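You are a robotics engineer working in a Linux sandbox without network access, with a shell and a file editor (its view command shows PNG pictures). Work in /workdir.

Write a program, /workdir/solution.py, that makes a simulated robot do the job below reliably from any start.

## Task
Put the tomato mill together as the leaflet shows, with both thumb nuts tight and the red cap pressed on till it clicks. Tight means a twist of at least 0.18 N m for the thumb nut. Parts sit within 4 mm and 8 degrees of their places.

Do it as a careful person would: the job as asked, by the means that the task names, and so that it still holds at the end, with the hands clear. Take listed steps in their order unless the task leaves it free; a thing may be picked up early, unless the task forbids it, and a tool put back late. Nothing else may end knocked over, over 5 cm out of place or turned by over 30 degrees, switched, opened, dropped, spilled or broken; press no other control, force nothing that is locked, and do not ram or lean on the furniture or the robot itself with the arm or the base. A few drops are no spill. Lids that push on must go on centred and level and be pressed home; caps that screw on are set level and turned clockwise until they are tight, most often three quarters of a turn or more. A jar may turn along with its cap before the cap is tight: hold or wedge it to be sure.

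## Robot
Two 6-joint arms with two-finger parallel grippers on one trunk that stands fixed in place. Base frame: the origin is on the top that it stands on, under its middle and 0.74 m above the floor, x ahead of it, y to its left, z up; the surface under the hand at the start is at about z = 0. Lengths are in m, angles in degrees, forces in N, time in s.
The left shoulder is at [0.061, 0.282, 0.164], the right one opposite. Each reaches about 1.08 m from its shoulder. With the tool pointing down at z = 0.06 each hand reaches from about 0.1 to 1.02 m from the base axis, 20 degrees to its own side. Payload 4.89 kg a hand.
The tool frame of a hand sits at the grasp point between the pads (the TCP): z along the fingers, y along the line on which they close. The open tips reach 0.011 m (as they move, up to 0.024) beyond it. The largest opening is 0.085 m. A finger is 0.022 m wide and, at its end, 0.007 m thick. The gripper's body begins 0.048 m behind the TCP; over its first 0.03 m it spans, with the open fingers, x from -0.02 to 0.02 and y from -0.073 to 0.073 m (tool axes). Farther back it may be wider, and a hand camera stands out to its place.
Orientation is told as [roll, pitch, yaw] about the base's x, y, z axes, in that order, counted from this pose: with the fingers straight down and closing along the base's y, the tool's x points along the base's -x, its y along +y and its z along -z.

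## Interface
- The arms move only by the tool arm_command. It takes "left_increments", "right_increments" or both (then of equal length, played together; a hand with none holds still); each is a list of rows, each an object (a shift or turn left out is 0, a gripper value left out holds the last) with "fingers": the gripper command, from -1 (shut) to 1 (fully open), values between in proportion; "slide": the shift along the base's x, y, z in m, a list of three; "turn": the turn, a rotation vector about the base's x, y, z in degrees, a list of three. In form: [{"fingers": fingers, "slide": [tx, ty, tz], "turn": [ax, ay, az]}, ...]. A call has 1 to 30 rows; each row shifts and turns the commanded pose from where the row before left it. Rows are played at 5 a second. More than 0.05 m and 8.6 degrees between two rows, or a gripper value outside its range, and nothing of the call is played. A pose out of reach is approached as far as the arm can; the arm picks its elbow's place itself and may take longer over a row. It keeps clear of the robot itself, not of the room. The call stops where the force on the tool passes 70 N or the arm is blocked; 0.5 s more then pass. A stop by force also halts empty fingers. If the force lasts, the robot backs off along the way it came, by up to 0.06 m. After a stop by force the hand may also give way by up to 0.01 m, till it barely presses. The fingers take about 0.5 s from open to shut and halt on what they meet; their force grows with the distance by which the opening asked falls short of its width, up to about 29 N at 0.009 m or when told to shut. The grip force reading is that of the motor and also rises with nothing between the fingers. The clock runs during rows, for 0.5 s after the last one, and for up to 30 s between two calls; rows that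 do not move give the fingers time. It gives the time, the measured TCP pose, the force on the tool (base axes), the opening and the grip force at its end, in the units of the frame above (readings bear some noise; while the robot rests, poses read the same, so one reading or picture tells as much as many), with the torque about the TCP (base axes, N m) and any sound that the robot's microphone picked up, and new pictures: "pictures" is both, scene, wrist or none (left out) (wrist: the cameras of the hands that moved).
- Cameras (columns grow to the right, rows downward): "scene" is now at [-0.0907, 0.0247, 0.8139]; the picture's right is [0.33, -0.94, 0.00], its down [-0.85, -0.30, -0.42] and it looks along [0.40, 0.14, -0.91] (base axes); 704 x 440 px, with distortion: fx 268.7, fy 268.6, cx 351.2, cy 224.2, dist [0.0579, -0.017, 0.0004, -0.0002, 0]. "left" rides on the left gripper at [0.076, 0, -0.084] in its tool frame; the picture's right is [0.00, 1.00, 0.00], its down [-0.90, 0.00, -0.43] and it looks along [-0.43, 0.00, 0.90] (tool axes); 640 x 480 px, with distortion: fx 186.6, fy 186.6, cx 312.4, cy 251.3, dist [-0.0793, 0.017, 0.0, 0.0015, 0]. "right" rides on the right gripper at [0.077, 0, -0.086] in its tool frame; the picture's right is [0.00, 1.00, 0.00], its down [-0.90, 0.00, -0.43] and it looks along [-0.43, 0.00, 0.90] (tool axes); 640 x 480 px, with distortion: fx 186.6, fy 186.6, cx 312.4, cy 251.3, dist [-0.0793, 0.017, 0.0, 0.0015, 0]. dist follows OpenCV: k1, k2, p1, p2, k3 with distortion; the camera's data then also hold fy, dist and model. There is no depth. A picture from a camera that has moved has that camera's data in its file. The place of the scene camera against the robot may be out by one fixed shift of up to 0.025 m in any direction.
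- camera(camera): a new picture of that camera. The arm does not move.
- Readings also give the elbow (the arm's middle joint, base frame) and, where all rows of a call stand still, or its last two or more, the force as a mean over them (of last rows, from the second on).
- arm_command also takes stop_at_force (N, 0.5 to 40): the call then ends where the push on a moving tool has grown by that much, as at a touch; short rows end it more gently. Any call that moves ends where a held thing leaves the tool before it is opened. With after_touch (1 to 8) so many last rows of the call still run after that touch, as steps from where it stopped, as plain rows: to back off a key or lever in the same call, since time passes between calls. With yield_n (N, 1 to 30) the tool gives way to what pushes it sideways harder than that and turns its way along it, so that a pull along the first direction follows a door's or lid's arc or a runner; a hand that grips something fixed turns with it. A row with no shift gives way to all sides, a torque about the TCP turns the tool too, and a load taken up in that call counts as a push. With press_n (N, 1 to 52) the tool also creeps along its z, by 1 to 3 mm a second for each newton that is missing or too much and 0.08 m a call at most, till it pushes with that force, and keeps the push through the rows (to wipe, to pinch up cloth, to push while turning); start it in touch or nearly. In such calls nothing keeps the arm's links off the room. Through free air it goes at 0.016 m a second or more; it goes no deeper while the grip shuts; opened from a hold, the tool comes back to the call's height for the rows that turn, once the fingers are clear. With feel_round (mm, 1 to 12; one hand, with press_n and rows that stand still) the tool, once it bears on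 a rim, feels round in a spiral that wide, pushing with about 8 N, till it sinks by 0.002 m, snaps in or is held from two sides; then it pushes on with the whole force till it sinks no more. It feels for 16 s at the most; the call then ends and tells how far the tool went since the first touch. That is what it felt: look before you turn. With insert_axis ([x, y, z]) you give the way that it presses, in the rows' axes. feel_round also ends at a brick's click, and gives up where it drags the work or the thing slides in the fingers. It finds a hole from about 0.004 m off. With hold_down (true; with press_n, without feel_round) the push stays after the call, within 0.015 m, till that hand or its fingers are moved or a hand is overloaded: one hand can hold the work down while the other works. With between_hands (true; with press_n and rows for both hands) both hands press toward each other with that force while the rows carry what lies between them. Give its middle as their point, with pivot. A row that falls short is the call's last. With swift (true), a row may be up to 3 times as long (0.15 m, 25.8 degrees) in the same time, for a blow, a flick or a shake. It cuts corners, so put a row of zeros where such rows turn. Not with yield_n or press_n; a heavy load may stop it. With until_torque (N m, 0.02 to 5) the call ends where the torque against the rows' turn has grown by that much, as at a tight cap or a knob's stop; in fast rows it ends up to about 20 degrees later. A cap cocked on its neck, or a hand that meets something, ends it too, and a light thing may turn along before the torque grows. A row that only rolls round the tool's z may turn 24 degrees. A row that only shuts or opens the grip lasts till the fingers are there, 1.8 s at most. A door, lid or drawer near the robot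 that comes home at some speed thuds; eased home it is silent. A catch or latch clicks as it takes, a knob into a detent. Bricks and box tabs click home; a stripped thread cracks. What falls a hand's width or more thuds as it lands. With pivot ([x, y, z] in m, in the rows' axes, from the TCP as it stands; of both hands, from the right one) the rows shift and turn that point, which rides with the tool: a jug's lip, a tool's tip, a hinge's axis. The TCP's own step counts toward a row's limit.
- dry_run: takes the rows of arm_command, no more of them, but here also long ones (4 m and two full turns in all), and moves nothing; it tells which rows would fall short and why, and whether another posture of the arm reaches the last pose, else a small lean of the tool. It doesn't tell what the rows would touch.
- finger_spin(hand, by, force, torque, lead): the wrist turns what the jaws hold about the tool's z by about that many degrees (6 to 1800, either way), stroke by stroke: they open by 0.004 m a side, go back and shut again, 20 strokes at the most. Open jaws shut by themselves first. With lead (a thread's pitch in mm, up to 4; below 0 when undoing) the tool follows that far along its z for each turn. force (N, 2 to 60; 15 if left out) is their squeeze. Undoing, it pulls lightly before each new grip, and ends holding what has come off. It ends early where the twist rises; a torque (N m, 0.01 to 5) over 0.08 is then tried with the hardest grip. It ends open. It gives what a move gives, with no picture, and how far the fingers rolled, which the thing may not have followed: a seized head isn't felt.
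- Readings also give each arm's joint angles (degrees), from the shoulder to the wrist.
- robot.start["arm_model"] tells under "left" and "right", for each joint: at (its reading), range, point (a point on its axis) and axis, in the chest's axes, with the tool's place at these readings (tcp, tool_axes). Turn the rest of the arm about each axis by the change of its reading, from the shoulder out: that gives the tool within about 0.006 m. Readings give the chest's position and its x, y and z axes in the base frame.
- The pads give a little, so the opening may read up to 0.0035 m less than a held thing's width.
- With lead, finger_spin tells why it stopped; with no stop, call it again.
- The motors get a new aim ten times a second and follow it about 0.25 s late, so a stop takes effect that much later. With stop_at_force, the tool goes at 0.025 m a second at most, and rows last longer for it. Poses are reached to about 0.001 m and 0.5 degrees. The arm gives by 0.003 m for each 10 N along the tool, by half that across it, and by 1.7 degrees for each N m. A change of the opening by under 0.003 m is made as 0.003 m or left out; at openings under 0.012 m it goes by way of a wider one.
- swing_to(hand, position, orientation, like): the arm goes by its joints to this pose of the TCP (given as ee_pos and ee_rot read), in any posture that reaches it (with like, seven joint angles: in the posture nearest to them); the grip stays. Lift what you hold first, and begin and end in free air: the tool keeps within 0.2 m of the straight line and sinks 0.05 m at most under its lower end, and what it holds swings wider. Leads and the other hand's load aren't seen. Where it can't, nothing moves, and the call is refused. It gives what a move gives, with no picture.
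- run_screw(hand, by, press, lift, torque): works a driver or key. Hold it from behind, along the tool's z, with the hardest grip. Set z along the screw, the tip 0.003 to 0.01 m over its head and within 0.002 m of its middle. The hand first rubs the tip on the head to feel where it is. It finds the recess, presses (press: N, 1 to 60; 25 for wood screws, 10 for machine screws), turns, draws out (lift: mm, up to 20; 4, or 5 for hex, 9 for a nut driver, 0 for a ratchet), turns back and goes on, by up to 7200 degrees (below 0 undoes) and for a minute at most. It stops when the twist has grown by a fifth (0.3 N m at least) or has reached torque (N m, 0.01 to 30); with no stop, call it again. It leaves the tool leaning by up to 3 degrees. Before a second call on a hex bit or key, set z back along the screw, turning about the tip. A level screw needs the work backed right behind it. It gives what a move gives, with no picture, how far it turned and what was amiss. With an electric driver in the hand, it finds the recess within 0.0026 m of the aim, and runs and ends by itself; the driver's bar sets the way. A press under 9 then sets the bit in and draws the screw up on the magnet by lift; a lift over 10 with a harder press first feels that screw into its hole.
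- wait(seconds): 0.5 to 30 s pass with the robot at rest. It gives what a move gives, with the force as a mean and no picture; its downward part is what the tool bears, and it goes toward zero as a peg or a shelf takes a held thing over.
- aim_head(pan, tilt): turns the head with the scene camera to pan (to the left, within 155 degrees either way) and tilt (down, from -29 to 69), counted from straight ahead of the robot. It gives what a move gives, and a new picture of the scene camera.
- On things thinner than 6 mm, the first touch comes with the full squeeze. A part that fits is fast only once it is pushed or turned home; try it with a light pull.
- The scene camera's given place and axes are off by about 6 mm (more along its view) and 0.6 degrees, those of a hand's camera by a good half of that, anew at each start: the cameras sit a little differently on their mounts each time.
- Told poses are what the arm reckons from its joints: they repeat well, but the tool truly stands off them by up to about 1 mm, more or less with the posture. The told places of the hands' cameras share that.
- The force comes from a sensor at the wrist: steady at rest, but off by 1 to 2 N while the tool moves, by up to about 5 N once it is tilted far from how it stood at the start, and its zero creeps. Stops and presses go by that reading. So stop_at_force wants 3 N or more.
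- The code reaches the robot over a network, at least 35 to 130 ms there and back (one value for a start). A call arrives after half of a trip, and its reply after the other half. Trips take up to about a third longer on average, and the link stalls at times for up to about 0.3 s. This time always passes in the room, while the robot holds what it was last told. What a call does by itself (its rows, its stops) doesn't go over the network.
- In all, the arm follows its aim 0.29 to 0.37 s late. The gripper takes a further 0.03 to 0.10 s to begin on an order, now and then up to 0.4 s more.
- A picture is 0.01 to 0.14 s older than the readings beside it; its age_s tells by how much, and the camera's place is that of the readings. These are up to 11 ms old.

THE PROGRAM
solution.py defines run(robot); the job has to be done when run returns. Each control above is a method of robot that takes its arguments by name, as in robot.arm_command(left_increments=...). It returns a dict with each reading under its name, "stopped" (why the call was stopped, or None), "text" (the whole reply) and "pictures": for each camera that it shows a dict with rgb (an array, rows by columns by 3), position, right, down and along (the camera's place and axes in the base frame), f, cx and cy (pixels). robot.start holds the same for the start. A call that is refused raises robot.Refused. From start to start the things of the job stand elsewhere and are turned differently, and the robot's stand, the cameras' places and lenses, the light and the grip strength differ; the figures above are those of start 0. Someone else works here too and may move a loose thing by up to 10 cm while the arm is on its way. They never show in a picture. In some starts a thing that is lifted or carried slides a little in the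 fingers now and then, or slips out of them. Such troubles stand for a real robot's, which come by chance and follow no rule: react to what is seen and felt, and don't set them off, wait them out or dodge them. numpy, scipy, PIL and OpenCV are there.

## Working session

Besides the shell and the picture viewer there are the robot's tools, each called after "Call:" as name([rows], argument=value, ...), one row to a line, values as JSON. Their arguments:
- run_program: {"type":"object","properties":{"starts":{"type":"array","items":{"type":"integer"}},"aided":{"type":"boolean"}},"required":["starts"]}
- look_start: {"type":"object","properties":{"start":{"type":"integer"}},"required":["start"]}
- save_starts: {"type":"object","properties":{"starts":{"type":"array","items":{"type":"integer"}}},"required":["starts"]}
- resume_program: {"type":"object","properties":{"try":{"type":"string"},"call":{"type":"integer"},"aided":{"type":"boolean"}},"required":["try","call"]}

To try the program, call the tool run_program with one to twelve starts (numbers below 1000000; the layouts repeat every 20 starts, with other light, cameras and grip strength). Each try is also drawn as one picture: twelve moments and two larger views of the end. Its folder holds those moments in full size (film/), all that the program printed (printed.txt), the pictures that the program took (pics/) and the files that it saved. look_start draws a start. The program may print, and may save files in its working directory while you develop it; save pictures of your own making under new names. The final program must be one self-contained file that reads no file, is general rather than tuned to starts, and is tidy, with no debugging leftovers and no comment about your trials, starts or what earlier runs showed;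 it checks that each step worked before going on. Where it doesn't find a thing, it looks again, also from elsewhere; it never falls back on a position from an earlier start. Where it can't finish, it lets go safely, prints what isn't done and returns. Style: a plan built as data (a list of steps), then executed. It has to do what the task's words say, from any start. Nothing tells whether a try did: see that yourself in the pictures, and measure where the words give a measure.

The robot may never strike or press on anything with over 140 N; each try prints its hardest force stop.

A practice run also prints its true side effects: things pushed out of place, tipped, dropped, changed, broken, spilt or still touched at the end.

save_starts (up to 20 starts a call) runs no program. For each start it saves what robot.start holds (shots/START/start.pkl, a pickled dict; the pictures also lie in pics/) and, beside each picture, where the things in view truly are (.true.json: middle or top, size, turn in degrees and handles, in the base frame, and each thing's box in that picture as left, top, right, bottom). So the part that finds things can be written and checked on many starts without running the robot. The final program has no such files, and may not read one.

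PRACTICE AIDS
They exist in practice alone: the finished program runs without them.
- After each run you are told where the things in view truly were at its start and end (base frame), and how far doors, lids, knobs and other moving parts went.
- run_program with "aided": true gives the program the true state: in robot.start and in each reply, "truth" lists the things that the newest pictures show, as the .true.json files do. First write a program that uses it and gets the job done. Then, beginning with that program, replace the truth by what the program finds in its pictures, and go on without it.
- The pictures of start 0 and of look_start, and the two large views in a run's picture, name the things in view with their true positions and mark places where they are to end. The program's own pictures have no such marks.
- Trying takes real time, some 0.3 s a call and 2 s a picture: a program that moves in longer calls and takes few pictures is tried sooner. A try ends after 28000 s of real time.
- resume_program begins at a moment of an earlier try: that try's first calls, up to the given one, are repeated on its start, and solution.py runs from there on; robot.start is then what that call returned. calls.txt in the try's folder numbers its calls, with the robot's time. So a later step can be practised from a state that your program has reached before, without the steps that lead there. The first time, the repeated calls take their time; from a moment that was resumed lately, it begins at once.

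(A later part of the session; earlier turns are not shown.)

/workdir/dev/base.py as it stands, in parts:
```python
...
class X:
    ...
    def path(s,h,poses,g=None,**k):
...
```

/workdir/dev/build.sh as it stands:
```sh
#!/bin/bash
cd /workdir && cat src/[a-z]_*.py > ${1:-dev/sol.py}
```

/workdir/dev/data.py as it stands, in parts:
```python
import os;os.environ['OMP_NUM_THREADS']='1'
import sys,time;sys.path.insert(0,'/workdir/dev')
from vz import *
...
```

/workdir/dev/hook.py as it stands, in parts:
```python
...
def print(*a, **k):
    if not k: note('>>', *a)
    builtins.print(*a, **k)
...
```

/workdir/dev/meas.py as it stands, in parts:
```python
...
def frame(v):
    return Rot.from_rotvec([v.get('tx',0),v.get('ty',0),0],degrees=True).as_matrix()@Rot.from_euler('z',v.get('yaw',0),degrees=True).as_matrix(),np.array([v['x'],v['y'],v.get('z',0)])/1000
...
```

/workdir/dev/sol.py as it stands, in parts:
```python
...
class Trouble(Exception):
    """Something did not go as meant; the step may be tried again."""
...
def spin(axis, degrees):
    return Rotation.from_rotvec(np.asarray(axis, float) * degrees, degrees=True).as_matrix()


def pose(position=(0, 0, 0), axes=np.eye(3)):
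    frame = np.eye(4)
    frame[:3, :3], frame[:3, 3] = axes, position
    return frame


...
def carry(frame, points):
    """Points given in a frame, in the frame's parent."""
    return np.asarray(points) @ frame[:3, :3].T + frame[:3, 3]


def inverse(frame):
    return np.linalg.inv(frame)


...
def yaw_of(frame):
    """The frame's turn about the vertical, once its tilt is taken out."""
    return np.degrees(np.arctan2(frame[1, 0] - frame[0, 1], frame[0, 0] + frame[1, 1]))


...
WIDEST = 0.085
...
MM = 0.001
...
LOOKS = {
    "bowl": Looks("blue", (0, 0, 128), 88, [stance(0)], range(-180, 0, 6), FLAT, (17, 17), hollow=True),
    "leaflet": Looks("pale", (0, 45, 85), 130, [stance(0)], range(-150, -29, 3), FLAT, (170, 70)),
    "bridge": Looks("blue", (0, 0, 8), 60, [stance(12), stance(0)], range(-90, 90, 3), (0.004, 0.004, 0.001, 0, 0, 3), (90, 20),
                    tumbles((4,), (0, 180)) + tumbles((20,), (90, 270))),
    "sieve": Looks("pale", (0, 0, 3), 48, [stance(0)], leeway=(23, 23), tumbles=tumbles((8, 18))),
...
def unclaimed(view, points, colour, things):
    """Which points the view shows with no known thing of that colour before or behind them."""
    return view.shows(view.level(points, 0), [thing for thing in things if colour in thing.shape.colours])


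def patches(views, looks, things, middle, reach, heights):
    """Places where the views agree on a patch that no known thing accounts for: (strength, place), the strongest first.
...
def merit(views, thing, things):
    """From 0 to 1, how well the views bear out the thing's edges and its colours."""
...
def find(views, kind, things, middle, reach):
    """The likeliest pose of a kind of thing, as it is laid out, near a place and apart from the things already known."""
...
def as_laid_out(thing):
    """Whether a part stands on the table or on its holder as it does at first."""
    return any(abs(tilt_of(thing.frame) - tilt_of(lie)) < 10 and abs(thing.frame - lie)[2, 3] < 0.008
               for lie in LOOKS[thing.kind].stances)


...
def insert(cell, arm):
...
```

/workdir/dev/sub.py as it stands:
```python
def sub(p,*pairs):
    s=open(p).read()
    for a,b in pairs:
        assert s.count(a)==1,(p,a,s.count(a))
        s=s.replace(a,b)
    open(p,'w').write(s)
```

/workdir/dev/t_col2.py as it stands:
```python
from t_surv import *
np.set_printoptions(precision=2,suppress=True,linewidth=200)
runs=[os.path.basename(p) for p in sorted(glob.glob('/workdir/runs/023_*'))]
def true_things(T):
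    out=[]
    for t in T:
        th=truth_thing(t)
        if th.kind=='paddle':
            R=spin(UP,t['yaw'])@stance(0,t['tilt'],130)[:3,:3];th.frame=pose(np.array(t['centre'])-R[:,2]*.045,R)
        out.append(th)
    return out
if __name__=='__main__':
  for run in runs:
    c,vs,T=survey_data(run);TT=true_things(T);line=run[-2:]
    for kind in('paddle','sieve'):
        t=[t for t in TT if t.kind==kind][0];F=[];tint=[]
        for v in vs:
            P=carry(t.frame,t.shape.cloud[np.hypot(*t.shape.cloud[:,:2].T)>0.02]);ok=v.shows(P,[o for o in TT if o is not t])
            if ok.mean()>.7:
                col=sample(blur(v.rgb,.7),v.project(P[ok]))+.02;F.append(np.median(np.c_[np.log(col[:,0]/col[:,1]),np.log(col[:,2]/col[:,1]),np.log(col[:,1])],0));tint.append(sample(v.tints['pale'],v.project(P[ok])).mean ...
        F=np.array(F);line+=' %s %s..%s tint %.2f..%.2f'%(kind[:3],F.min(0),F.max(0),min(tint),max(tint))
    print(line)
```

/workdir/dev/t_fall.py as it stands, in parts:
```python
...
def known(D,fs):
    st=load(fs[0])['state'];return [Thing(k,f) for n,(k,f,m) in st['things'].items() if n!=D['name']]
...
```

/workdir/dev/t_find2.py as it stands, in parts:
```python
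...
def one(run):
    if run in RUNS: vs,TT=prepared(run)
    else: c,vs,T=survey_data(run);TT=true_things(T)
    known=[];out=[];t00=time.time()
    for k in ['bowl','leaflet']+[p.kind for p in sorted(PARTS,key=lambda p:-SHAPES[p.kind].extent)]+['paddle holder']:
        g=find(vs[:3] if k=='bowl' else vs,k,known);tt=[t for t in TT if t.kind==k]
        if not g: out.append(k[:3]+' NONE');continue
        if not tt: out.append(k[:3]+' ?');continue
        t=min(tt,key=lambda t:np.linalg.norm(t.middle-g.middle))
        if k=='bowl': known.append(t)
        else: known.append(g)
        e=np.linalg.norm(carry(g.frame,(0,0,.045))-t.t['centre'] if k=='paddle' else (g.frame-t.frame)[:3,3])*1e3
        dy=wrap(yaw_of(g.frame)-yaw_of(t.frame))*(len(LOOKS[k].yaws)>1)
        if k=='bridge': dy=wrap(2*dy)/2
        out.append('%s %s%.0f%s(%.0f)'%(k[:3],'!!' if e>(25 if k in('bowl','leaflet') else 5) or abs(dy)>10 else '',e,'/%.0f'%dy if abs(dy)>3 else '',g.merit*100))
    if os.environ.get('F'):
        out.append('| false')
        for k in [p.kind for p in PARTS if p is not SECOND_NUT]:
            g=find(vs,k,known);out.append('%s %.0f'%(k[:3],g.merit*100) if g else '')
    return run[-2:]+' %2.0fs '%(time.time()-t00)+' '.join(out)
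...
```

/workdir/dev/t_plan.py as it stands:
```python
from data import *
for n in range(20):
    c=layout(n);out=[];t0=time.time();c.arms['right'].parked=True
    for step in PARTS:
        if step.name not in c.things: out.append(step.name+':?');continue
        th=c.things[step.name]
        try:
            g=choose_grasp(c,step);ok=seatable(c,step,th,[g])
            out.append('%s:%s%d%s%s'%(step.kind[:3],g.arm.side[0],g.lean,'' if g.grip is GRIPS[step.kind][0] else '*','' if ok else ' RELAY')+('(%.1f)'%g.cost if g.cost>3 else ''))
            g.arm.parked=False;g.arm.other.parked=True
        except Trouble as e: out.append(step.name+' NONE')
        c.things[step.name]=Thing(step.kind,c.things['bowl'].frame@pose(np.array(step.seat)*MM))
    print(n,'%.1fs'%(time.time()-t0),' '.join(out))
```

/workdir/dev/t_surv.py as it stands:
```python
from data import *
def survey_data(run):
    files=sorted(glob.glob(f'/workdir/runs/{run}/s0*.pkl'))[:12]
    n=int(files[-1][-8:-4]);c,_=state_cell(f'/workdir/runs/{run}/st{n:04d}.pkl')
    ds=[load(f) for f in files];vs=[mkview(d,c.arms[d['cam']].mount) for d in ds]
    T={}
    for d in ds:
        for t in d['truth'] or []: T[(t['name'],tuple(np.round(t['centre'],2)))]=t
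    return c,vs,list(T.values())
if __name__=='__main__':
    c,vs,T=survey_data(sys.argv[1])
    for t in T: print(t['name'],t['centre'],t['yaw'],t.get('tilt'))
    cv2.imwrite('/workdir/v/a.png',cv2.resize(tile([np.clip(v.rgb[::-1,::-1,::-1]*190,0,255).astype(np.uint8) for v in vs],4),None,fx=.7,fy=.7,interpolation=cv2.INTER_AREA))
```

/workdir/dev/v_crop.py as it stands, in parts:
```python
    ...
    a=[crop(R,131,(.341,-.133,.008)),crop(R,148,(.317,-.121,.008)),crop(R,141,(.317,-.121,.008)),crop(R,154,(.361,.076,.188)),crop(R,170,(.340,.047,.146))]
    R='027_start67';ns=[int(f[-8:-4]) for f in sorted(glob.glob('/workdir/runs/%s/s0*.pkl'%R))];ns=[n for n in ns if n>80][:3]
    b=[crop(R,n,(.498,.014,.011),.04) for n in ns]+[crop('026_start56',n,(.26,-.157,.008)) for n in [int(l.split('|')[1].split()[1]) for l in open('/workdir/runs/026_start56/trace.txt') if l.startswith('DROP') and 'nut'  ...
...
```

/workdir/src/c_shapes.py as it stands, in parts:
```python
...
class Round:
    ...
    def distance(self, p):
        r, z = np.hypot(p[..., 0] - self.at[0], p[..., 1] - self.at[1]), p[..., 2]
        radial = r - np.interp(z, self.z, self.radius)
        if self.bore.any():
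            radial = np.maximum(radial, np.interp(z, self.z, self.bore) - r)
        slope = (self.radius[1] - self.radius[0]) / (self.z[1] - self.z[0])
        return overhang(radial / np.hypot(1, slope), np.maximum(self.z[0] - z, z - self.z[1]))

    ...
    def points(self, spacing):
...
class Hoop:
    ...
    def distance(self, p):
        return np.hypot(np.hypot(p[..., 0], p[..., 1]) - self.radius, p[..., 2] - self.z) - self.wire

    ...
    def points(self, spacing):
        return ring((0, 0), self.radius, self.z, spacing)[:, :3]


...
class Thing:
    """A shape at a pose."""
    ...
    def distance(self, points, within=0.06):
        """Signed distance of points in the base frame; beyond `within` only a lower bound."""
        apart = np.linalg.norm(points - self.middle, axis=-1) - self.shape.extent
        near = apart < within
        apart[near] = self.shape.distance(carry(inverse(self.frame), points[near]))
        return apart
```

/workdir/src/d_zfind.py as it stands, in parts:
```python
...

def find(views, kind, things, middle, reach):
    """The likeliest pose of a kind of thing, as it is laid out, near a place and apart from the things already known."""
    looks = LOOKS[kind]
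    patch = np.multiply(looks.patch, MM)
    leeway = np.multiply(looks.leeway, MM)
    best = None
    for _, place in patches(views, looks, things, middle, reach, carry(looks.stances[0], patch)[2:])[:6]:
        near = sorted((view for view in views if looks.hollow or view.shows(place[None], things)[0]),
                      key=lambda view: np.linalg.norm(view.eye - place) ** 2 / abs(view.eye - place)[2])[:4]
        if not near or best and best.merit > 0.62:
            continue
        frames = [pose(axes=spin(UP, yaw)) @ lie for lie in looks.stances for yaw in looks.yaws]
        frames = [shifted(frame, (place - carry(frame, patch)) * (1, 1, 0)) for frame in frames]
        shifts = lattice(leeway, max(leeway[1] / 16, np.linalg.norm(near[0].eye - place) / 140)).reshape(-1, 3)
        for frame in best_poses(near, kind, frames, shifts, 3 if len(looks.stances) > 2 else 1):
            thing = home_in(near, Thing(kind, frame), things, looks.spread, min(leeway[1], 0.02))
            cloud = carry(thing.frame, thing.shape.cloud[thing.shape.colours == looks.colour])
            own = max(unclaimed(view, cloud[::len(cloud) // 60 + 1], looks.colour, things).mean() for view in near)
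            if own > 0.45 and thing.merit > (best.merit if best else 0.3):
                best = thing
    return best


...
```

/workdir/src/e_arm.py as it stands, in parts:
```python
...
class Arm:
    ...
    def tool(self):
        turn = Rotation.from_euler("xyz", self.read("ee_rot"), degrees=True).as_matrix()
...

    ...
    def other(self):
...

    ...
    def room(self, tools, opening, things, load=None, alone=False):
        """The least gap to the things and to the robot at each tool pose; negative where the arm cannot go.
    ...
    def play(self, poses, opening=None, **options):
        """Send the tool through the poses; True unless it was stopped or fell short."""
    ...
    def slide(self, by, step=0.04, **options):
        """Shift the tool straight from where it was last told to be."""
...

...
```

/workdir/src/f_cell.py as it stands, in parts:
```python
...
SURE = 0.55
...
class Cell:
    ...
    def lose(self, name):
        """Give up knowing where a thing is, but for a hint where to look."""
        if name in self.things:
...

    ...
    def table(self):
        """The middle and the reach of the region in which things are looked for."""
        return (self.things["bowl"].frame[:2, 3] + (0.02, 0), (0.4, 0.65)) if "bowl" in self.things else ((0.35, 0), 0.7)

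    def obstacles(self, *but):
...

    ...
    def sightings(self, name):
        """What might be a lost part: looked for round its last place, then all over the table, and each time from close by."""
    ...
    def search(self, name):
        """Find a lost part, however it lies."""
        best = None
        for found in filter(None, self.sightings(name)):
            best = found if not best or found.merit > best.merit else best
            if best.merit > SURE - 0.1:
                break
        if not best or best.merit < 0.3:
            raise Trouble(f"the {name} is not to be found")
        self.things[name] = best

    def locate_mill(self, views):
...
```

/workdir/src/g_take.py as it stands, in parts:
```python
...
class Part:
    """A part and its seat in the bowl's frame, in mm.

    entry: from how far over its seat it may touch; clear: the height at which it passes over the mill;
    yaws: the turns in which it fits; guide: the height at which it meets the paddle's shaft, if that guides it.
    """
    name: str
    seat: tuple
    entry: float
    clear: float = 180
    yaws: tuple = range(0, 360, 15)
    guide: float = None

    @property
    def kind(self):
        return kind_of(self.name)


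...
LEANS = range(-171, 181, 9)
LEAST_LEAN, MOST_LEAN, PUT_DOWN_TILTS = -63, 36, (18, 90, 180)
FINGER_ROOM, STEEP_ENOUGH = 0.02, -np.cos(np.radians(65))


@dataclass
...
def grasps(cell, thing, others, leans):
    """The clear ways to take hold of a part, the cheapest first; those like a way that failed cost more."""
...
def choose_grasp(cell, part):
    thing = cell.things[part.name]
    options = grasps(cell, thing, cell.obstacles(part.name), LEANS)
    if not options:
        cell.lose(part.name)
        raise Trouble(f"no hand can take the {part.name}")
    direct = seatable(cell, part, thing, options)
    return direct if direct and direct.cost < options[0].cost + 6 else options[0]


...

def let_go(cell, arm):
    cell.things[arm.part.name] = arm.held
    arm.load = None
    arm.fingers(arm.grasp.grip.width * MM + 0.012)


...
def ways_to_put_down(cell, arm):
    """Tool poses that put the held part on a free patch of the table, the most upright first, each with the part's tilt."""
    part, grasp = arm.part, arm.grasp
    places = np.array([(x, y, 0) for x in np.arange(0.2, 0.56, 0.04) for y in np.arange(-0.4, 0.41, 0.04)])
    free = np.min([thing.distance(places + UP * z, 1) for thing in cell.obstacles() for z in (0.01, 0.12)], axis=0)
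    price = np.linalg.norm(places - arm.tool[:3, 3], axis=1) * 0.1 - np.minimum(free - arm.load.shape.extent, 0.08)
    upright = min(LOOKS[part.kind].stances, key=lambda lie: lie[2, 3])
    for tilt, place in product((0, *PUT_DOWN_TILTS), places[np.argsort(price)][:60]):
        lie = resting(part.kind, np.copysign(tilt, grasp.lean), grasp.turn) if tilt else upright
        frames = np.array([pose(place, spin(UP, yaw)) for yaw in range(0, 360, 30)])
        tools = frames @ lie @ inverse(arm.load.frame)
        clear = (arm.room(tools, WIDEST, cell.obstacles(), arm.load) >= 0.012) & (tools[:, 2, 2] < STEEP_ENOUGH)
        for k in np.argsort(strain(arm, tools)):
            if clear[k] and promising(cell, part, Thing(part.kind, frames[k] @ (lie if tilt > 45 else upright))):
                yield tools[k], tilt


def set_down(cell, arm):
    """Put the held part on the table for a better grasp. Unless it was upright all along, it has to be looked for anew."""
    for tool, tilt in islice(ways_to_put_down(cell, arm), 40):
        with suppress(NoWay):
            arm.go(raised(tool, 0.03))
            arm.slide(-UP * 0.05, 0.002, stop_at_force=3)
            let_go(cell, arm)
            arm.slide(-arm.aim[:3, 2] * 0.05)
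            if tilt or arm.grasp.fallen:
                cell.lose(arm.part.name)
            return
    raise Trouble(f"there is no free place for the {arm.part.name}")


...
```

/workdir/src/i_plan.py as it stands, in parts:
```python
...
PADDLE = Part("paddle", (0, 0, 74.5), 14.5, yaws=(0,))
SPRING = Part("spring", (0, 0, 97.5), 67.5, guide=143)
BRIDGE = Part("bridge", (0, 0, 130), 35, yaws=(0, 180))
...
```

```bash
cd /workdir; cat > /tmp/e.py <<'E'
import sys; sys.path.insert(0,'/workdir/dev')
from sub import sub
sub('src/f_cell.py',
('(0.02, 0), (0.4, 0.65))','(0.02, 0), (0.35, 0.62))'),
('''        best = None
        for found in filter(None, self.sightings(name)):
            best = found if not best or found.merit > best.merit else best
            if best.merit > SURE - 0.1:
                break
        if not best or best.merit < 0.3:
            raise Trouble(f"the {name} is not to be found")
        self.things[name] = best
''','''        for found in self.sightings(name):
            if found and found.merit > 0.3 and not any(found.overlaps(thing) for thing in self.obstacles()):
                self.things[name] = found
                return
        raise Trouble(f"the {name} is not to be found")
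'''))
sub('src/c_shapes.py',
('''        apart[near] = self.shape.distance(carry(inverse(self.frame), points[near]))
        return apart
''','''        apart[near] = self.shape.distance(carry(inverse(self.frame), points[near]))
        return apart

    def overlaps(self, other):
        return (other.distance(carry(self.frame, self.shape.cloud)) < 0.001).mean() > 0.4

    def upended(self):
        centre = pose(self.shape.middle)
        return Thing(self.kind, self.frame @ centre @ pose(axes=spin((1, 0, 0), 180)) @ inverse(centre))
'''))
sub('src/g_take.py',
('''    yaws: the turns in which it fits; guide: the height at which it meets the paddle's shaft, if that guides it.
''','''    yaws: the turns in which it fits; guide: the height at which it meets the paddle's shaft, if that guides it;
    reversible: it fits with either end up.
'''),
('''    guide: float = None
''','''    guide: float = None
    reversible: bool = False
'''),
('''    options = grasps(cell, thing, cell.obstacles(part.name), LEANS)
    if not options:
        cell.lose(part.name)
        raise Trouble(f"no hand can take the {part.name}")
''','''    lies = [thing, thing.upended()] if part.reversible and not as_laid_out(thing) else [thing]
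    thing, options = min(((lie, grasps(cell, lie, cell.obstacles(part.name), LEANS)) for lie in lies),
                         key=lambda choice: choice[1][0].cost if choice[1] else np.inf)
    if not options:
        cell.lose(part.name)
        raise Trouble(f"no hand can take the {part.name}")
    cell.things[part.name] = thing
'''),
('''        clear = (arm.room(tools, WIDEST, cell.obstacles(), arm.load) >= 0.012) & (tools[:, 2, 2] < STEEP_ENOUGH)
''','''        room = np.minimum(arm.room(tools, WIDEST, cell.obstacles(), arm.load), arm.room(tools @ RETREAT, WIDEST, cell.obstacles()))
        clear = (room >= 0.012) & (tools[:, 2, 2] < STEEP_ENOUGH)
'''),
('''FINGER_ROOM, STEEP_ENOUGH = 0.02, -np.cos(np.radians(65))
''','''FINGER_ROOM, STEEP_ENOUGH = 0.02, -np.cos(np.radians(65))
RETREAT = pose((0, 0, -0.05))
'''),
('''    """Put the held part on the table for a better grasp. Unless it was upright all along, it has to be looked for anew."""''',
'''    """Put the held part on the table for a better grasp. If it may not stand as meant, it has to be looked for anew."""'''),
('''            let_go(cell, arm)
            arm.slide(-arm.aim[:3, 2] * 0.05)
            if tilt or arm.grasp.fallen:
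''','''            touched_early = arm.tool[2, 3] > tool[2, 3] + 0.003
            let_go(cell, arm)
            arm.play([arm.aim @ RETREAT])
            if tilt or touched_early or arm.grasp.fallen:
'''))
sub('src/i_plan.py',('guide=143)','guide=143, reversible=True)'))
sub('dev/t_find2.py',("g=find(vs[:3] if k=='bowl' else vs,k,known);","g=find(vs[:3] if k=='bowl' else vs,k,known,*((known[0].frame[:2,3]+(0.02,0),(0.35,0.62)) if known else ((0.35,0),0.7)));"),
("g=find(vs,k,known);out","g=find(vs,k,known,known[0].frame[:2,3]+(0.02,0),(0.35,0.62));out"))
E
python3 /tmp/e.py; dev/build.sh; grep -h -E "^\[[0-9]+\] (search|fallen\?)" runs/029*/trace.txt | grep -o -E "(search [a-z ]+|fallen\? [a-z]+).* m[0-9.]+" | awk '{print $1, $NF}' | sort | uniq -c | awk '{printf "%s:%s:%s ", $2,$3,$1}' | fold -w 200; echo; cd dev; time python3 t_plan.py
```

```text
fallen?:m0.00:2 fallen?:m0.01:1 fallen?:m0.02:5 fallen?:m0.03:1 fallen?:m0.04:2 fallen?:m0.05:4 fallen?:m0.06:7 fallen?:m0.07:1 fallen?:m0.08:1 fallen?:m0.09:2 fallen?:m0.10:4 fallen?:m0.11:6 fallen?:
m0.12:2 fallen?:m0.14:2 fallen?:m0.16:2 fallen?:m0.17:1 fallen?:m0.18:1 fallen?:m0.20:4 fallen?:m0.21:1 fallen?:m0.23:1 fallen?:m0.29:1 fallen?:m0.30:2 fallen?:m0.31:1 fallen?:m0.32:1 fallen?:m0.36:2 
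fallen?:m0.38:3 fallen?:m0.39:1 fallen?:m0.40:1 fallen?:m0.41:1 fallen?:m0.43:2 fallen?:m0.44:3 fallen?:m0.48:2 fallen?:m0.51:2 fallen?:m0.52:1 fallen?:m0.53:1 fallen?:m0.54:2 fallen?:m0.55:2 fallen?:
m0.56:3 fallen?:m0.57:2 fallen?:m0.58:4 fallen?:m0.59:6 fallen?:m0.60:7 fallen?:m0.61:8 fallen?:m0.62:6 fallen?:m0.63:8 fallen?:m0.64:4 fallen?:m0.65:6 fallen?:m0.66:4 fallen?:m0.67:2 fallen?:m0.68:2 
fallen?:m0.69:2 fallen?:m0.70:4 fallen?:m0.71:3 fallen?:m0.72:1 fallen?:m0.73:6 fallen?:m0.74:2 fallen?:m0.75:2 fallen?:m0.76:3 fallen?:m0.80:1 fallen?:m0.83:1 fallen?:m0.84:2 fallen?:m0.85:1 fallen?:
m0.86:4 fallen?:m0.87:2 fallen?:m0.88:1 search:m0.30:1 search:m0.32:1 search:m0.36:1 search:m0.38:2 search:m0.39:1 search:m0.40:1 search:m0.41:1 search:m0.43:1 search:m0.44:2 search:m0.48:2 search:m0.
51:2 search:m0.52:1 search:m0.53:1 search:m0.54:2 search:m0.55:2 search:m0.56:3 search:m0.57:2 search:m0.58:4 search:m0.59:6 search:m0.60:7 search:m0.61:8 search:m0.62:6 search:m0.63:8 search:m0.64:4 
search:m0.65:6 search:m0.66:4 search:m0.67:2 search:m0.68:2 search:m0.69:2 search:m0.70:4 search:m0.71:3 search:m0.72:1 search:m0.73:6 search:m0.74:2 search:m0.75:2 search:m0.76:3 search:m0.80:1 searc
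h:m0.83:1 search:m0.84:2 search:m0.85:1 search:m0.86:4 search:m0.87:2 search:m0.88:1 
0 4.7s sie:r0 pad:r0 spr:r9 bri:r0(3.0) nut:r0 nut:r0 cra:l0 cap:l18
1 5.2s sie:l18 pad:l-9 spr:l0 bri:l0*(4.4) nut:l0 nut:l0 cra:l0 cap:l0
2 4.8s sie:l-9 pad:l0 spr:l0 bri:l0 nut:l0 nut:l0 cra:r0 cap:r0
3 4.5s sie:r0 pad:r0 spr:r9 bri:r9 nut:r0 nut:l0 cra:l0 cap:l0
4 4.6s sie:r9 pad:r18 spr:r0 bri:r0 nut:l0 nut:l0 cra:l18 cap:l0
5 4.8s sie:r0 pad:r18 spr:r0 bri:r0 nut:r0 nut:r0 cra:r0 cap:r0
6 4.6s sie:r0 pad:r0 spr:r9 bri:r-9(3.6) nut:r0 nut:r0 cra:l18(5.3) cap:l0
7 5.3s sie:l0 pad:l-9 spr:l9 bri:l0(3.1) nut:l0 nut:l0 cra:l0 cap:l0
8 4.8s sie:r0 pad:l9 spr:l-9 bri:l0(3.1) nut:l0 nut:l0 cra:l0 cap:l0
9 4.6s sie:r0 pad:r27 spr:r0 bri:r0 nut:r0 nut:r0 cra:l0 cap:l27
10 5.0s sie:l0 pad:l-9 spr:l-9 bri:l0*(4.1) nut:l0 nut:l0 cra:l0 cap:l0
11 4.8s sie:r0 pad:r27 spr:l0 bri:l0 nut:l0 nut:l0 cra:l18 cap:l18
12 5.3s sie:r0 pad:r-9 spr:r0 bri:r0 nut:r0 nut:r0 cra:l0 cap:l0
13 5.5s sie:r0 pad:r9 spr:r0 bri:r0 nut:r0 nut:l0 cra:l9* RELAY cap:l0
14 5.0s sie:r0 pad:r0 spr:r0 bri:r0 nut:r0 nut:r0 cra:l0* RELAY cap:r0
15 5.2s sie:l-9 pad:l-9 spr:l0 bri:l0 nut:l18 RELAY nut:l0 cra:l0 cap:l0
16 4.8s sie:r9 pad:r-9 spr:r0 bri:r0*(4.5) nut:r0 nut:r0 cra:l0 cap:l0
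17 4.9s sie:l0 pad:l9 spr:l18 bri:l0 nut:l0 nut:l0 cra:l0 cap:l0
18 5.0s sie:l-9 pad:l0 spr:l0 bri:l0(3.1) nut:l0 nut:l0 cra:l0 cap:l0
19 4.8s sie:l-9 pad:l9 spr:l0 bri:l0(3.0) nut:l0 nut:l0 cra:l18* RELAY cap:l0
real	1m38.724s
user	1m33.170s
sys	0m5.518s
```

```bash
cd /workdir; cat > /tmp/e.py <<'E'
import sys; sys.path.insert(0,'/workdir/dev')
from sub import sub
sub('src/f_cell.py',
('''        for found in self.sightings(name):
            if found and found.merit > 0.3 and not any(found.overlaps(thing) for thing in self.obstacles()):
                self.things[name] = found
                return
        raise Trouble(f"the {name} is not to be found")
''','''        best = None
        for found in filter(None, self.sightings(name)):
            if found.merit > (best.merit if best else 0.28) and not any(map(found.overlaps, self.obstacles())):
                best = found
                if best.merit > 0.35:
                    break
        if not best:
            raise Trouble(f"the {name} is not to be found")
        self.things[name] = best
'''))
E
python3 /tmp/e.py; dev/build.sh; cd dev; (time F=1 python3 t_find2.py 027) 2>&1 | cut -c1-260; python3 t_onseat.py 027 2>&1 | tail -15 | cut -c1-220
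```

```text
66 34s bow 1(87) lea 2(84) bri 1(78) pad 1(59) sie 0(78) cra 1(55) spr 1(77) nut 1(70) nut 0(71) cap 0(70) pad 0(66) | false   spr 33    
67 35s bow 1(86) lea 1(80) bri 1(77) pad 1(53) sie 1(78) cra 1(57) spr 2(70) nut 1(57) nut 1(47) cap 0(69) pad 1(60) | false   spr 42    
68 34s bow 1(80) lea 4(68) bri 2(77) pad 3(42) sie 0(74) cra 1(49) spr 1(68) nut 1(55) nut 1(36) cap 1(72) pad 0(63) | false       
69 30s bow 0(86) lea 2(90) bri 1(77) pad 1(51) sie 1(78) cra 0(65) spr 1(86) nut 1(60) nut 1(58) cap 1(66) pad 1(64) | false   spr 51    
70 26s bow 0(86) lea 1(87) bri 1(76) pad 3(67) sie 1(76) cra 1(57) spr 3(77) nut 1(65) nut 1(60) cap 2(70) pad !!7(56) | false   spr 49    
71 32s bow 0(83) lea 2(89) bri 1(75) pad 3(49) sie 1(76) cra 1(66) spr 1(63) nut 0(61) nut 1(54) cap 1(69) pad 2(54) | false     nut 42  
72 35s bow 1(85) lea 3(71) bri 2(75) pad 1(50) sie 1(78) cra 1(58) spr 1(78) nut 1(65) nut 1(45) cap 1(72) pad 0(63) | false   spr 51    
73 37s bow 1(82) lea NONE bri 3(78) pad 2(57) sie 2(77) cra 1(61) spr 1(85) nut 1(61) nut 3(53) cap 2(67) pad 2(57) | false sie 30      
74 31s bow 1(87) lea 1(88) bri 1(78) pad 1(61) sie 1(79) cra 1(57) spr 1(76) nut 1(61) nut 1(53) cap 2(75) pad 1(62) | false   spr 41    
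75 30s bow 0(83) lea 2(91) bri 2(76) pad 2(57) sie 0(78) cra 2(62) spr 2(85) nut 1(70) nut 1(61) cap 1(77) pad !!7(44) | false   spr 36    
76 31s bow 0(85) lea 1(86) bri 1(75) pad 1(62) sie 3(74) cra 1(60) spr 2(82) nut 1(63) nut 1(56) cap 2(65) pad 1(56) | false       
77 32s bow 0(86) lea 2(86) bri 1(68) pad 2/-5(47) sie 0(75) cra 3(53) spr 1(77) nut 1(61) nut 1(51) cap 2(61) pad 1(62) | false       

real	3m21.028s
user	6m18.529s
sys	0m4.045s
('bridge', 'absent') merit [-0.02  0.01  0.01  0.02  0.03  0.03  0.03  0.04  0.06  0.06] off max 4.6 tilt max 5.0
('bridge', 'present') merit [0.69 0.71 0.71 0.72 0.72 0.73 0.74 0.74 0.74 0.75] off max 0.9 tilt max 0.7
('cap', 'absent') merit [0.08 0.09 0.11 0.11 0.12 0.14 0.15 0.15 0.21] off max 4.0 tilt max 0.0
('cap', 'present') merit [0.63 0.63 0.64 0.66 0.68 0.73 0.74 0.75 0.75] off max 1.6 tilt max 0.0
('crank', 'absent') merit [-0.    0.03  0.03  0.06  0.06  0.07  0.08  0.09  0.12] off max 5.5 tilt max 2.6
('crank', 'present') merit [0.54 0.58 0.61 0.61 0.63 0.63 0.64 0.67 0.69] off max 2.5 tilt max 4.6
('first nut', 'absent') merit [0.01 0.02 0.02 0.03 0.12 0.19 0.22 0.22 0.23 0.31] off max 3.7 tilt max 0.0
('first nut', 'present') merit [0.39 0.42 0.56 0.58 0.58 0.59 0.61 0.68 0.69 0.71] off max 1.3 tilt max 0.0
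('paddle', 'absent') merit [0.29 0.3  0.3  0.34 0.35 0.35 0.36 0.38 0.4  0.41 0.43] off max 6.6 tilt max 3.4
('paddle', 'present') merit [0.58 0.6  0.63 0.64 0.65 0.66 0.66 0.67 0.68 0.68 0.75] off max 1.3 tilt max 1.2
('second nut', 'absent') merit [-0.16 -0.1  -0.01  0.    0.    0.    0.02  0.03  0.03  0.06] off max 4.6 tilt max 0.0
('second nut', 'present') merit [0.52 0.52 0.61 0.62 0.66 0.69 0.79 0.79 0.82] off max 2.5 tilt max 0.0
('sieve', 'present') merit [0.61 0.69 0.71 0.73 0.77 0.79 0.8  0.81 0.83 0.84 0.84] off max 2.3 tilt max 0.0
('spring', 'absent') merit [0.06 0.07 0.12 0.16 0.17 0.19 0.21 0.22 0.23 0.23 0.24] off max 5.3 tilt max 0.0
('spring', 'present') merit [0.42 0.48 0.53 0.58 0.59 0.6  0.62 0.65 0.67 0.67] off max 4.1 tilt max 0.0
```

```bash
cd /workdir/dev; cat > t_73.py <<'E'
from t_col2 import *
np.set_printoptions(precision=3,suppress=True,linewidth=200)
c,vs,T=survey_data('027_start73');TT=true_things(T)
B=[t for t in TT if t.kind=='bowl'][0];L=[t for t in TT if t.kind=='leaflet'][0]
print(B.frame[:3,3],carry(L.frame,np.multiply(LOOKS['leaflet'].patch,MM)),len(vs))
for reach in ((0.4,0.65),(0.35,0.62),(0.45,0.62)):
    for name,V in (('all',vs),('first3',vs[:3])):
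        P=patches(V,LOOKS['leaflet'],[B],B.frame[:2,3]+(0.02,0),reach,[0.085])
        g=find(V,'leaflet',[B],B.frame[:2,3]+(0.02,0),reach)
        print(reach,name,[(round(s,3),p[:2]) for s,p in P[:3]],g and (g.frame[:3,3],g.merit))
for run in ('027_start69','027_start72','027_start70','027_start67'):
    c,vs,T=survey_data(run);TT=true_things(T);B=[t for t in TT if t.kind=='bowl'][0]
    g=find(vs,'spring',TT,B.frame[:2,3]+(0.02,0),(0.35,0.62))
    if g: print(run,g.frame[:3,3],'in bowl frame',carry(inverse(B.frame),g.frame[:3,3]),g.merit,g.overlaps(B))
E
python3 t_73.py
```

```text
[0.34 0.   0.  ] [0.659 0.001 0.085] 12
(0.4, 0.65) all [(np.float64(0.286), array([0.653, 0.033])), (np.float64(0.193), array([ 0.425, -0.455])), (np.float64(0.161), array([0.49 , 0.618]))] (array([0.615, 0.   , 0.   ]), np.float64(0.8266585260749355))
(0.4, 0.65) first3 [(np.float64(0.175), array([0.62 , 0.065])), (np.float64(0.135), array([ 0.425, -0.455])), (np.float64(0.093), array([0.588, 0.585]))] (array([0.614, 0.   , 0.   ]), np.float64(0.8232209636597639))
(0.35, 0.62) all [(np.float64(0.328), array([0.62, 0.  ])), (np.float64(0.206), array([ 0.425, -0.455])), (np.float64(0.149), array([0.523, 0.585]))] None
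(0.35, 0.62) first3 [(np.float64(0.195), array([0.62 , 0.065])), (np.float64(0.147), array([ 0.425, -0.455])), (np.float64(0.094), array([0.555, 0.585]))] (array([0.614, 0.   , 0.   ]), np.float64(0.8232209636597639))
(0.45, 0.62) all [(np.float64(0.276), array([0.653, 0.033])), (np.float64(0.206), array([ 0.425, -0.455])), (np.float64(0.134), array([0.49 , 0.618]))] (array([0.615, 0.   , 0.   ]), np.float64(0.8266585260749355))
(0.45, 0.62) first3 [(np.float64(0.171), array([0.62 , 0.065])), (np.float64(0.147), array([ 0.425, -0.455])), (np.float64(0.084), array([0.555, 0.585]))] (array([0.614, 0.   , 0.   ]), np.float64(0.8232209636597639))
027_start69 [ 0.141 -0.16   0.   ] in bowl frame [ 0.26  -0.199  0.   ] 0.5084692063864289 False
027_start72 [ 0.249 -0.307  0.   ] in bowl frame [ 0.307 -0.091  0.   ] 0.4941904348076272 False
027_start70 [ 0.106 -0.3    0.   ] in bowl frame [ 0.25  -0.184  0.   ] 0.4066604074525291 False
027_start67 [ 0.349 -0.282  0.   ] in bowl frame [0.282 0.009 0.   ] 0.44199310711371503 False
```

```bash
cd /workdir/dev; cat > t_73.py <<'E'
from t_col2 import *
np.set_printoptions(precision=3,suppress=True,linewidth=200)
ims=[]
for run in ('027_start69','027_start72','027_start70','027_start67'):
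    c,vs,T=survey_data(run);TT=true_things(T);B=[t for t in TT if t.kind=='bowl'][0]
    g=find(vs,'spring',TT,B.frame[:2,3]+(0.02,0),(0.35,0.62))
    if g:
        print(run,g.frame[:3,3],g.merit,[(t.kind,t.frame[:3,3],g.overlaps(t)) for t in TT if np.linalg.norm(t.middle-g.middle)<0.08])
E
python3 t_73.py
cat > t_leaf.py <<'E'
from t_col2 import *
from multiprocessing import Pool
def one(run):
    c,vs,T=survey_data(run);out=[]
    B=c.things.get('bowl') or find(vs[:3],'bowl',[],(0.35,0),0.7)
    for j in ((0,0),(0.011,0.02),(0.022,0.01)):
        t0=time.time();g=find(vs[:3],'leaflet',[B],B.frame[:2,3]+(0.02,0)+j,(0.35,0.62))
        out.append('%s %.0fs'%(g and '%s m%.2f'%(np.round(g.frame[:2,3]*1000),g.merit),time.time()-t0))
    return run+' '+' | '.join(out)
if __name__=='__main__':
    rs=[os.path.basename(p) for a in sys.argv[1:] for p in sorted(glob.glob('/workdir/runs/%s*'%a))]
    with Pool(2) as p:
        for l in p.imap(one,rs): print(l,flush=True)
E
python3 t_leaf.py 027 028 029
```

```text
027_start69 [ 0.141 -0.16   0.   ] 0.5084692063864289 [('crank', array([ 0.124, -0.226,  0.   ]), np.True_)]
027_start72 [ 0.249 -0.307  0.   ] 0.4941904348076272 [('crank', array([ 0.206, -0.256,  0.   ]), np.True_)]
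027_start70 [ 0.106 -0.3    0.   ] 0.4066604074525291 [('crank', array([ 0.116, -0.233,  0.   ]), np.True_)]
027_start67 [ 0.349 -0.282  0.   ] 0.44199310711371503 [('crank', array([ 0.353, -0.351,  0.   ]), np.True_)]
027_start66 [550. 150.] m0.86 1s | [550. 156.] m0.85 0s | [550. 150.] m0.86 0s
027_start67 [595. -66.] m0.89 1s | [595. -66.] m0.89 1s | [595. -66.] m0.89 0s
027_start68 [553.  33.] m0.65 1s | [554.  34.] m0.67 1s | [556.  34.] m0.68 1s
027_start69 [562.  49.] m0.87 1s | [562.  49.] m0.87 0s | [562.  49.] m0.87 0s
027_start70 [ 538. -173.] m0.88 0s | [ 538. -174.] m0.92 1s | [ 538. -173.] m0.88 0s
027_start71 [591.  89.] m0.89 1s | [591.  89.] m0.89 0s | [591.  89.] m0.89 0s
027_start72 None 1s | None 1s | None 1s
027_start73 [614.   0.] m0.82 1s | [614.   0.] m0.82 1s | [615.   0.] m0.88 0s
027_start74 [513.  21.] m0.89 1s | [513.  21.] m0.90 0s | [513.  21.] m0.90 0s
027_start75 [509.  70.] m0.86 1s | [509.  70.] m0.85 0s | [509.  70.] m0.85 0s
027_start76 [546.  59.] m0.86 1s | [552.  60.] m0.67 0s | [547.  58.] m0.87 1s
027_start77 [586.  -2.] m0.93 1s | [586.  -2.] m0.93 0s | [586.  -2.] m0.93 0s
028_start78 [ 573. -130.] m0.53 1s | [ 573. -130.] m0.53 1s | [ 574. -131.] m0.82 0s
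028_start79 [512.  39.] m0.87 1s | [512.  39.] m0.87 0s | [512.  39.] m0.87 0s
028_start80 [493. -32.] m0.85 1s | [493. -32.] m0.85 0s | [493. -32.] m0.85 1s
028_start81 [619.  36.] m0.79 1s | [619.  36.] m0.79 1s | [619.  36.] m0.79 1s
028_start82 [549. -69.] m0.78 1s | [549. -69.] m0.78 1s | [549. -69.] m0.78 1s
028_start83 [486. -26.] m0.88 1s | [486. -26.] m0.88 1s | [486. -26.] m0.88 1s
028_start84 [525. -48.] m0.76 1s | [522. -48.] m0.76 1s | [522. -48.] m0.76 1s
028_start85 [610. 118.] m0.86 1s | [615. 117.] m0.79 0s | [610. 118.] m0.86 0s
028_start86 [547. 153.] m0.86 1s | [547. 153.] m0.86 0s | [547. 153.] m0.86 0s
028_start87 None 2s | None 2s | None 1s
028_start88 [557.  36.] m0.69 1s | [558.  37.] m0.69 1s | [557.  36.] m0.69 1s
028_start89 [563.  48.] m0.65 1s | [562.  48.] m0.65 1s | [567.  44.] m0.66 0s
029_start100 [493. -33.] m0.90 1s | [493. -33.] m0.90 1s | [493. -33.] m0.90 1s
029_start101 [617.  37.] m0.90 1s | [617.  37.] m0.90 1s | None 1s
029_start90 [ 539. -173.] m0.88 0s | [ 538. -173.] m0.93 1s | [ 539. -173.] m0.88 0s
029_start91 [590.  87.] m0.84 1s | [593.  87.] m0.83 0s | [590.  87.] m0.84 0s
029_start92 None 1s | None 1s | None 1s
029_start93 [604.  -6.] m0.83 1s | [604.  -6.] m0.83 1s | [604.  -6.] m0.83 1s
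029_start94 [512.  21.] m0.90 1s | [512.  21.] m0.90 1s | [512.  21.] m0.90 1s
029_start95 [507.  69.] m0.79 1s | [507.  69.] m0.79 0s | [507.  69.] m0.79 0s
029_start96 [545.  59.] m0.85 1s | [546.  59.] m0.85 0s | [546.  59.] m0.86 1s
029_start97 [586.  -1.] m0.86 1s | [586.  -1.] m0.86 1s | [586.  -1.] m0.86 1s
029_start98 [ 571. -130.] m0.66 0s | [ 571. -131.] m0.66 0s | [ 572. -131.] m0.90 0s
029_start99 [510.  38.] m0.88 1s | [510.  38.] m0.88 0s | [510.  38.] m0.88 0s
```

```bash
cd /workdir; grep -h "look over" runs/02[789]*/printed.txt | sort | uniq -c; cd dev; sed -n 1,30p t_col2.py | cut -c1-220; cat > t_73.py <<'E'
from t_col2 import *
np.set_printoptions(precision=3,suppress=True,linewidth=200)
for run in ('027_start72','028_start87','029_start92'):
    c,vs,T=survey_data(run)
    B=c.things['bowl'];L=c.things['leaflet']
    print(run,B.frame[:3,3],L.frame[:3,3],yaw_of(L.frame),L.merit,[ (v.side,v.tool[:3,3]) for v in vs[:4]])
    for reach in ((0.4,0.65),(0.35,0.62)):
        P=patches(vs[:3],LOOKS['leaflet'],[B],B.frame[:2,3]+(0.02,0),reach,[0.085])
        g=find(vs[:3],'leaflet',[B],B.frame[:2,3]+(0.02,0),reach)
        print('  ',carry(L.frame,np.multiply(LOOKS['leaflet'].patch,MM)),[(round(float(s),3),p[:2]) for s,p in P[:6]],g and g.merit, merit(vs[:3],L,[B]))
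E
python3 t_73.py
```

```text
      6 Trouble in 'look over the table': the pictures of the bowl do not agree.
from t_surv import *
np.set_printoptions(precision=2,suppress=True,linewidth=200)
runs=[os.path.basename(p) for p in sorted(glob.glob('/workdir/runs/023_*'))]
def true_things(T):
    out=[]
    for t in T:
        th=truth_thing(t)
        if th.kind=='paddle':
            R=spin(UP,t['yaw'])@stance(0,t['tilt'],130)[:3,:3];th.frame=pose(np.array(t['centre'])-R[:,2]*.045,R)
        out.append(th)
    return out
if __name__=='__main__':
  for run in runs:
    c,vs,T=survey_data(run);TT=true_things(T);line=run[-2:]
    for kind in('paddle','sieve'):
        t=[t for t in TT if t.kind==kind][0];F=[];tint=[]
        for v in vs:
            P=carry(t.frame,t.shape.cloud[np.hypot(*t.shape.cloud[:,:2].T)>0.02]);ok=v.shows(P,[o for o in TT if o is not t])
            if ok.mean()>.7:
                col=sample(blur(v.rgb,.7),v.project(P[ok]))+.02;F.append(np.median(np.c_[np.log(col[:,0]/col[:,1]),np.log(col[:,2]/col[:,1]),np.log(col[:,1])],0));tint.append(sample(v.tints['pale'],v.project(P[ok])).mean
        F=np.array(F);line+=' %s %s..%s tint %.2f..%.2f'%(kind[:3],F.min(0),F.max(0),min(tint),max(tint))
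    print(line)
027_start72 [ 0.34 -0.    0.  ] [ 0.608 -0.12   0.   ] -89.46645603064056 0.0 [('right', array([ 0.42, -0.3 ,  0.31])), ('right', array([ 0.38, -0.02,  0.31])), ('right', array([0.3 , 0.28, 0.31])), ('right', array([0.324, 0.02 , 0.2  ]))]
   [ 0.653 -0.119  0.085] [(0.155, array([ 0.653, -0.065])), (0.074, array([ 0.718, -0.618])), (0.072, array([ 0.263, -0.52 ])), (0.06, array([0.425, 0.617])), (0.06, array([0.555, 0.617])), (0.051, array([0.1  , 0.195]))] None 0.8262977977135249
   [ 0.653 -0.119  0.085] [(0.158, array([ 0.653, -0.065])), (0.075, array([ 0.263, -0.52 ])), (0.056, array([0.1  , 0.195])), (0.049, array([0.555, 0.617])), (0.047, array([0.425, 0.617])), (0.041, array([ 0.653, -0.618]))] None 0.8262977977135249
028_start87 [ 0.34 -0.    0.  ] [ 0.596 -0.066  0.   ] -88.3687808649472 0.0 [('right', array([ 0.42, -0.3 ,  0.31])), ('right', array([ 0.38, -0.02,  0.31])), ('right', array([0.3 , 0.28, 0.31])), ('right', array([0.32 , 0.021, 0.2  ]))]
   [ 0.641 -0.065  0.085] [(0.163, array([0.62 , 0.065])), (0.141, array([ 0.392, -0.423])), (0.086, array([0.457, 0.65 ])), (0.052, array([0.262, 0.195])), (0.037, array([-0.03 ,  0.292])), (0.03, array([ 0.717, -0.618]))] None 0.8225648722732606
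   [ 0.641 -0.065  0.085] [(0.181, array([0.62 , 0.032])), (0.145, array([ 0.392, -0.423])), (0.072, array([0.49 , 0.617])), (0.052, array([0.262, 0.195]))] None 0.8225648722732606
029_start92 [ 0.341 -0.     0.   ] [ 0.605 -0.119  0.   ] -90.31861347675682 0.0 [('right', array([ 0.42 , -0.3  ,  0.309])), ('right', array([ 0.38, -0.02,  0.31])), ('right', array([0.3 , 0.28, 0.31])), ('right', array([0.318, 0.019, 0.2  ]))]
   [ 0.65  -0.119  0.085] [(0.172, array([ 0.621, -0.065])), (0.096, array([0.458, 0.65 ])), (0.093, array([0.588, 0.585])), (0.089, array([ 0.621, -0.618])), (0.072, array([ 0.231, -0.455])), (0.052, array([0.101, 0.195]))] None 0.8713986897480238
   [ 0.65  -0.119  0.085] [(0.189, array([ 0.621, -0.065])), (0.094, array([0.556, 0.585])), (0.08, array([ 0.231, -0.455])), (0.076, array([ 0.653, -0.585])), (0.057, array([0.101, 0.195]))] None 0.8713986897480238
```

```bash
cd /workdir/dev; cat > t_73.py <<'E'
from t_col2 import *
np.set_printoptions(precision=3,suppress=True,linewidth=200)
hi=sol.home_in
def h(near,th,things,*a):
    t=hi(near,th,things,*a);cloud=carry(t.frame,t.shape.cloud[t.shape.colours=='pale'])
    print('    ',len(near),th.frame[:2,3],round(yaw_of(th.frame)),'->',t.frame[:2,3],round(t.merit,2),[round(unclaimed(v,cloud[::len(cloud)//60+1],'pale',things).mean(),2) for v in near]);return t
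sol.home_in=h
for run in ('027_start72','028_start87','029_start92'):
    c,vs,T=survey_data(run)
    B=c.things['bowl'];L=c.things['leaflet']
    print(run,L.frame[:3,3],yaw_of(L.frame))
    g=find(vs[:3],'leaflet',[B],B.frame[:2,3]+(0.02,0),(0.35,0.62))
E
python3 t_73.py; sed -n 1,20p t_surv.py | cut -c1-200
```

```text
027_start72 [ 0.608 -0.12   0.   ] -89.46645603064056
     1 [ 0.603 -0.122] -90 -> [ 0.608 -0.119] 0.53 [np.float64(0.37)]
     1 [ 0.28  -0.425] -93 -> [ 0.281 -0.407] 0.06 [np.float64(1.0)]
     1 [-0.056  0.194] -132 -> [-0.061  0.19 ] 0.28 [np.float64(0.42)]
     1 [0.663 0.747] -123 -> [0.683 0.756] 0.06 [np.float64(0.92)]
     1 [0.325 0.769] -96 -> [0.318 0.754] 0.12 [np.float64(0.25)]
     2 [ 0.56  -0.524] -96 -> [ 0.572 -0.534] 0.18 [np.float64(0.53), np.float64(0.63)]
028_start87 [ 0.596 -0.066  0.   ] -88.3687808649472
     3 [ 0.589 -0.07 ] -87 -> [ 0.596 -0.066] 0.82 [np.float64(0.38), np.float64(0.37), np.float64(0.33)]
     2 [ 0.353 -0.44 ] -84 -> [ 0.349 -0.443] 0.12 [np.float64(1.0), np.float64(0.95)]
     1 [0.413 0.689] -39 -> [0.426 0.7  ] 0.1 [np.float64(0.18)]
     2 [0.265 0.037] -69 -> [0.271 0.022] 0.07 [np.float64(0.58), np.float64(0.7)]
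029_start92 [ 0.605 -0.119  0.   ] -90.31861347675682
     1 [ 0.602 -0.118] -90 -> [ 0.606 -0.119] 0.56 [np.float64(0.32)]
     1 [0.491 0.491] -123 -> [0.494 0.497] 0.04 [np.float64(0.92)]
     1 [ 0.166 -0.372] -120 -> [ 0.172 -0.371] 0.17 [np.float64(0.85)]
     1 [ 0.667 -0.751] -66 -> [ 0.676 -0.768] 0.2 [np.float64(0.6)]
     1 [-0.04  0.19] -129 -> [-0.067  0.183] 0.24 [np.float64(0.4)]
from data import *
def survey_data(run):
    files=sorted(glob.glob(f'/workdir/runs/{run}/s0*.pkl'))[:12]
    n=int(files[-1][-8:-4]);c,_=state_cell(f'/workdir/runs/{run}/st{n:04d}.pkl')
    ds=[load(f) for f in files];vs=[mkview(d,c.arms[d['cam']].mount) for d in ds]
    T={}
    for d in ds:
        for t in d['truth'] or []: T[(t['name'],tuple(np.round(t['centre'],2)))]=t
    return c,vs,list(T.values())
if __name__=='__main__':
    c,vs,T=survey_data(sys.argv[1])
    for t in T: print(t['name'],t['centre'],t['yaw'],t.get('tilt'))
    cv2.imwrite('/workdir/v/a.png',cv2.resize(tile([np.clip(v.rgb[::-1,::-1,::-1]*190,0,255).astype(np.uint8) for v in vs],4),None,fx=.7,fy=.7,interpolation=cv2.INTER_AREA))
```

```bash
cd /workdir; cat > /tmp/e.py <<'E'
import sys; sys.path.insert(0,'/workdir/dev')
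from sub import sub
sub('src/d_zfind.py',
('''            cloud = carry(thing.frame, thing.shape.cloud[thing.shape.colours == looks.colour])
            own = max(unclaimed(view, cloud[::len(cloud) // 60 + 1], looks.colour, things).mean() for view in near)
            if own > 0.45 and thing.merit > (best.merit if best else 0.3):
                best = thing
''','''            if thing.merit > (best.merit if best else 0.3) and distinct(near, thing, things):
                best = thing
'''),
('''def find(views, kind, things, middle, reach):''','''def distinct(views, thing, things):
    """Whether a thing is neither in the place of a known one nor merely in line with one of its colour."""
    colour = LOOKS[thing.kind].colour
    cloud = carry(thing.frame, thing.shape.cloud[thing.shape.colours == colour])
    cloud = cloud[::len(cloud) // 60 + 1]
    return not any(map(thing.overlaps, things)) and any(
        unclaimed(view, cloud, colour, things).sum() > 0.45 * max(unclaimed(view, cloud, colour, ()).sum(), len(cloud) / 3)
        for view in views)


def find(views, kind, things, middle, reach):'''))
E
python3 /tmp/e.py; dev/build.sh; cd dev; python3 t_leaf.py 027 028 029 | grep -c None;  (time F=1 python3 t_find2.py 027) 2>&1 | cut -c1-260
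```

```text
0
66 33s bow 1(87) lea 2(84) bri 1(78) pad 1(59) sie 0(78) cra 1(55) spr 1(77) nut 1(70) nut 0(71) cap 0(70) pad 0(66) | false       
67 34s bow 1(86) lea 1(80) bri 1(77) pad 1(53) sie 1(78) cra 1(57) spr 2(70) nut 1(57) nut 1(47) cap 0(69) pad 1(60) | false       
68 33s bow 1(80) lea 4(68) bri 2(77) pad 3(42) sie 0(74) cra 1(49) spr 1(68) nut 1(55) nut 1(36) cap 1(72) pad 0(63) | false       
69 30s bow 0(86) lea 2(90) bri 1(77) pad 1(51) sie 1(78) cra 0(65) spr 1(86) nut 1(60) nut 1(58) cap 1(66) pad 1(64) | false       
70 25s bow 0(86) lea 1(87) bri 1(76) pad 3(67) sie 1(76) cra 1(57) spr 3(77) nut 1(65) nut 1(60) cap 2(70) pad !!7(56) | false       
71 31s bow 0(83) lea 2(89) bri 1(75) pad 3(49) sie 1(76) cra 1(66) spr 1(63) nut 0(61) nut 1(54) cap 1(69) pad 2(54) | false       
72 35s bow 1(85) lea 3(71) bri 2(75) pad 1(50) sie 1(78) cra 1(58) spr 1(78) nut 1(65) nut 1(45) cap 1(72) pad 0(63) | false       
73 33s bow 1(82) lea 2(77) bri 3(78) pad 2(57) sie 2(77) cra 1(61) spr 1(85) nut 1(61) nut 3(53) cap 2(67) pad 2(57) | false       
74 33s bow 1(87) lea 1(88) bri 1(78) pad 1(61) sie 1(79) cra 1(57) spr 1(76) nut 1(61) nut 1(53) cap 2(75) pad 1(62) | false       
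75 32s bow 0(83) lea 2(91) bri 2(76) pad 2(57) sie 0(78) cra 2(62) spr 2(85) nut 1(70) nut 1(61) cap 1(77) pad !!7(44) | false       
76 32s bow 0(85) lea 1(86) bri 1(75) pad 1(62) sie 3(74) cra 1(60) spr 2(82) nut 1(63) nut 1(56) cap 2(65) pad 1(56) | false       
77 32s bow 0(86) lea 2(86) bri 1(68) pad 2/-5(47) sie 0(75) cra 3(53) spr 1(77) nut 1(61) nut 1(51) cap 2(61) pad 1(62) | false       

real	3m17.314s
user	6m15.046s
sys	0m4.166s
```

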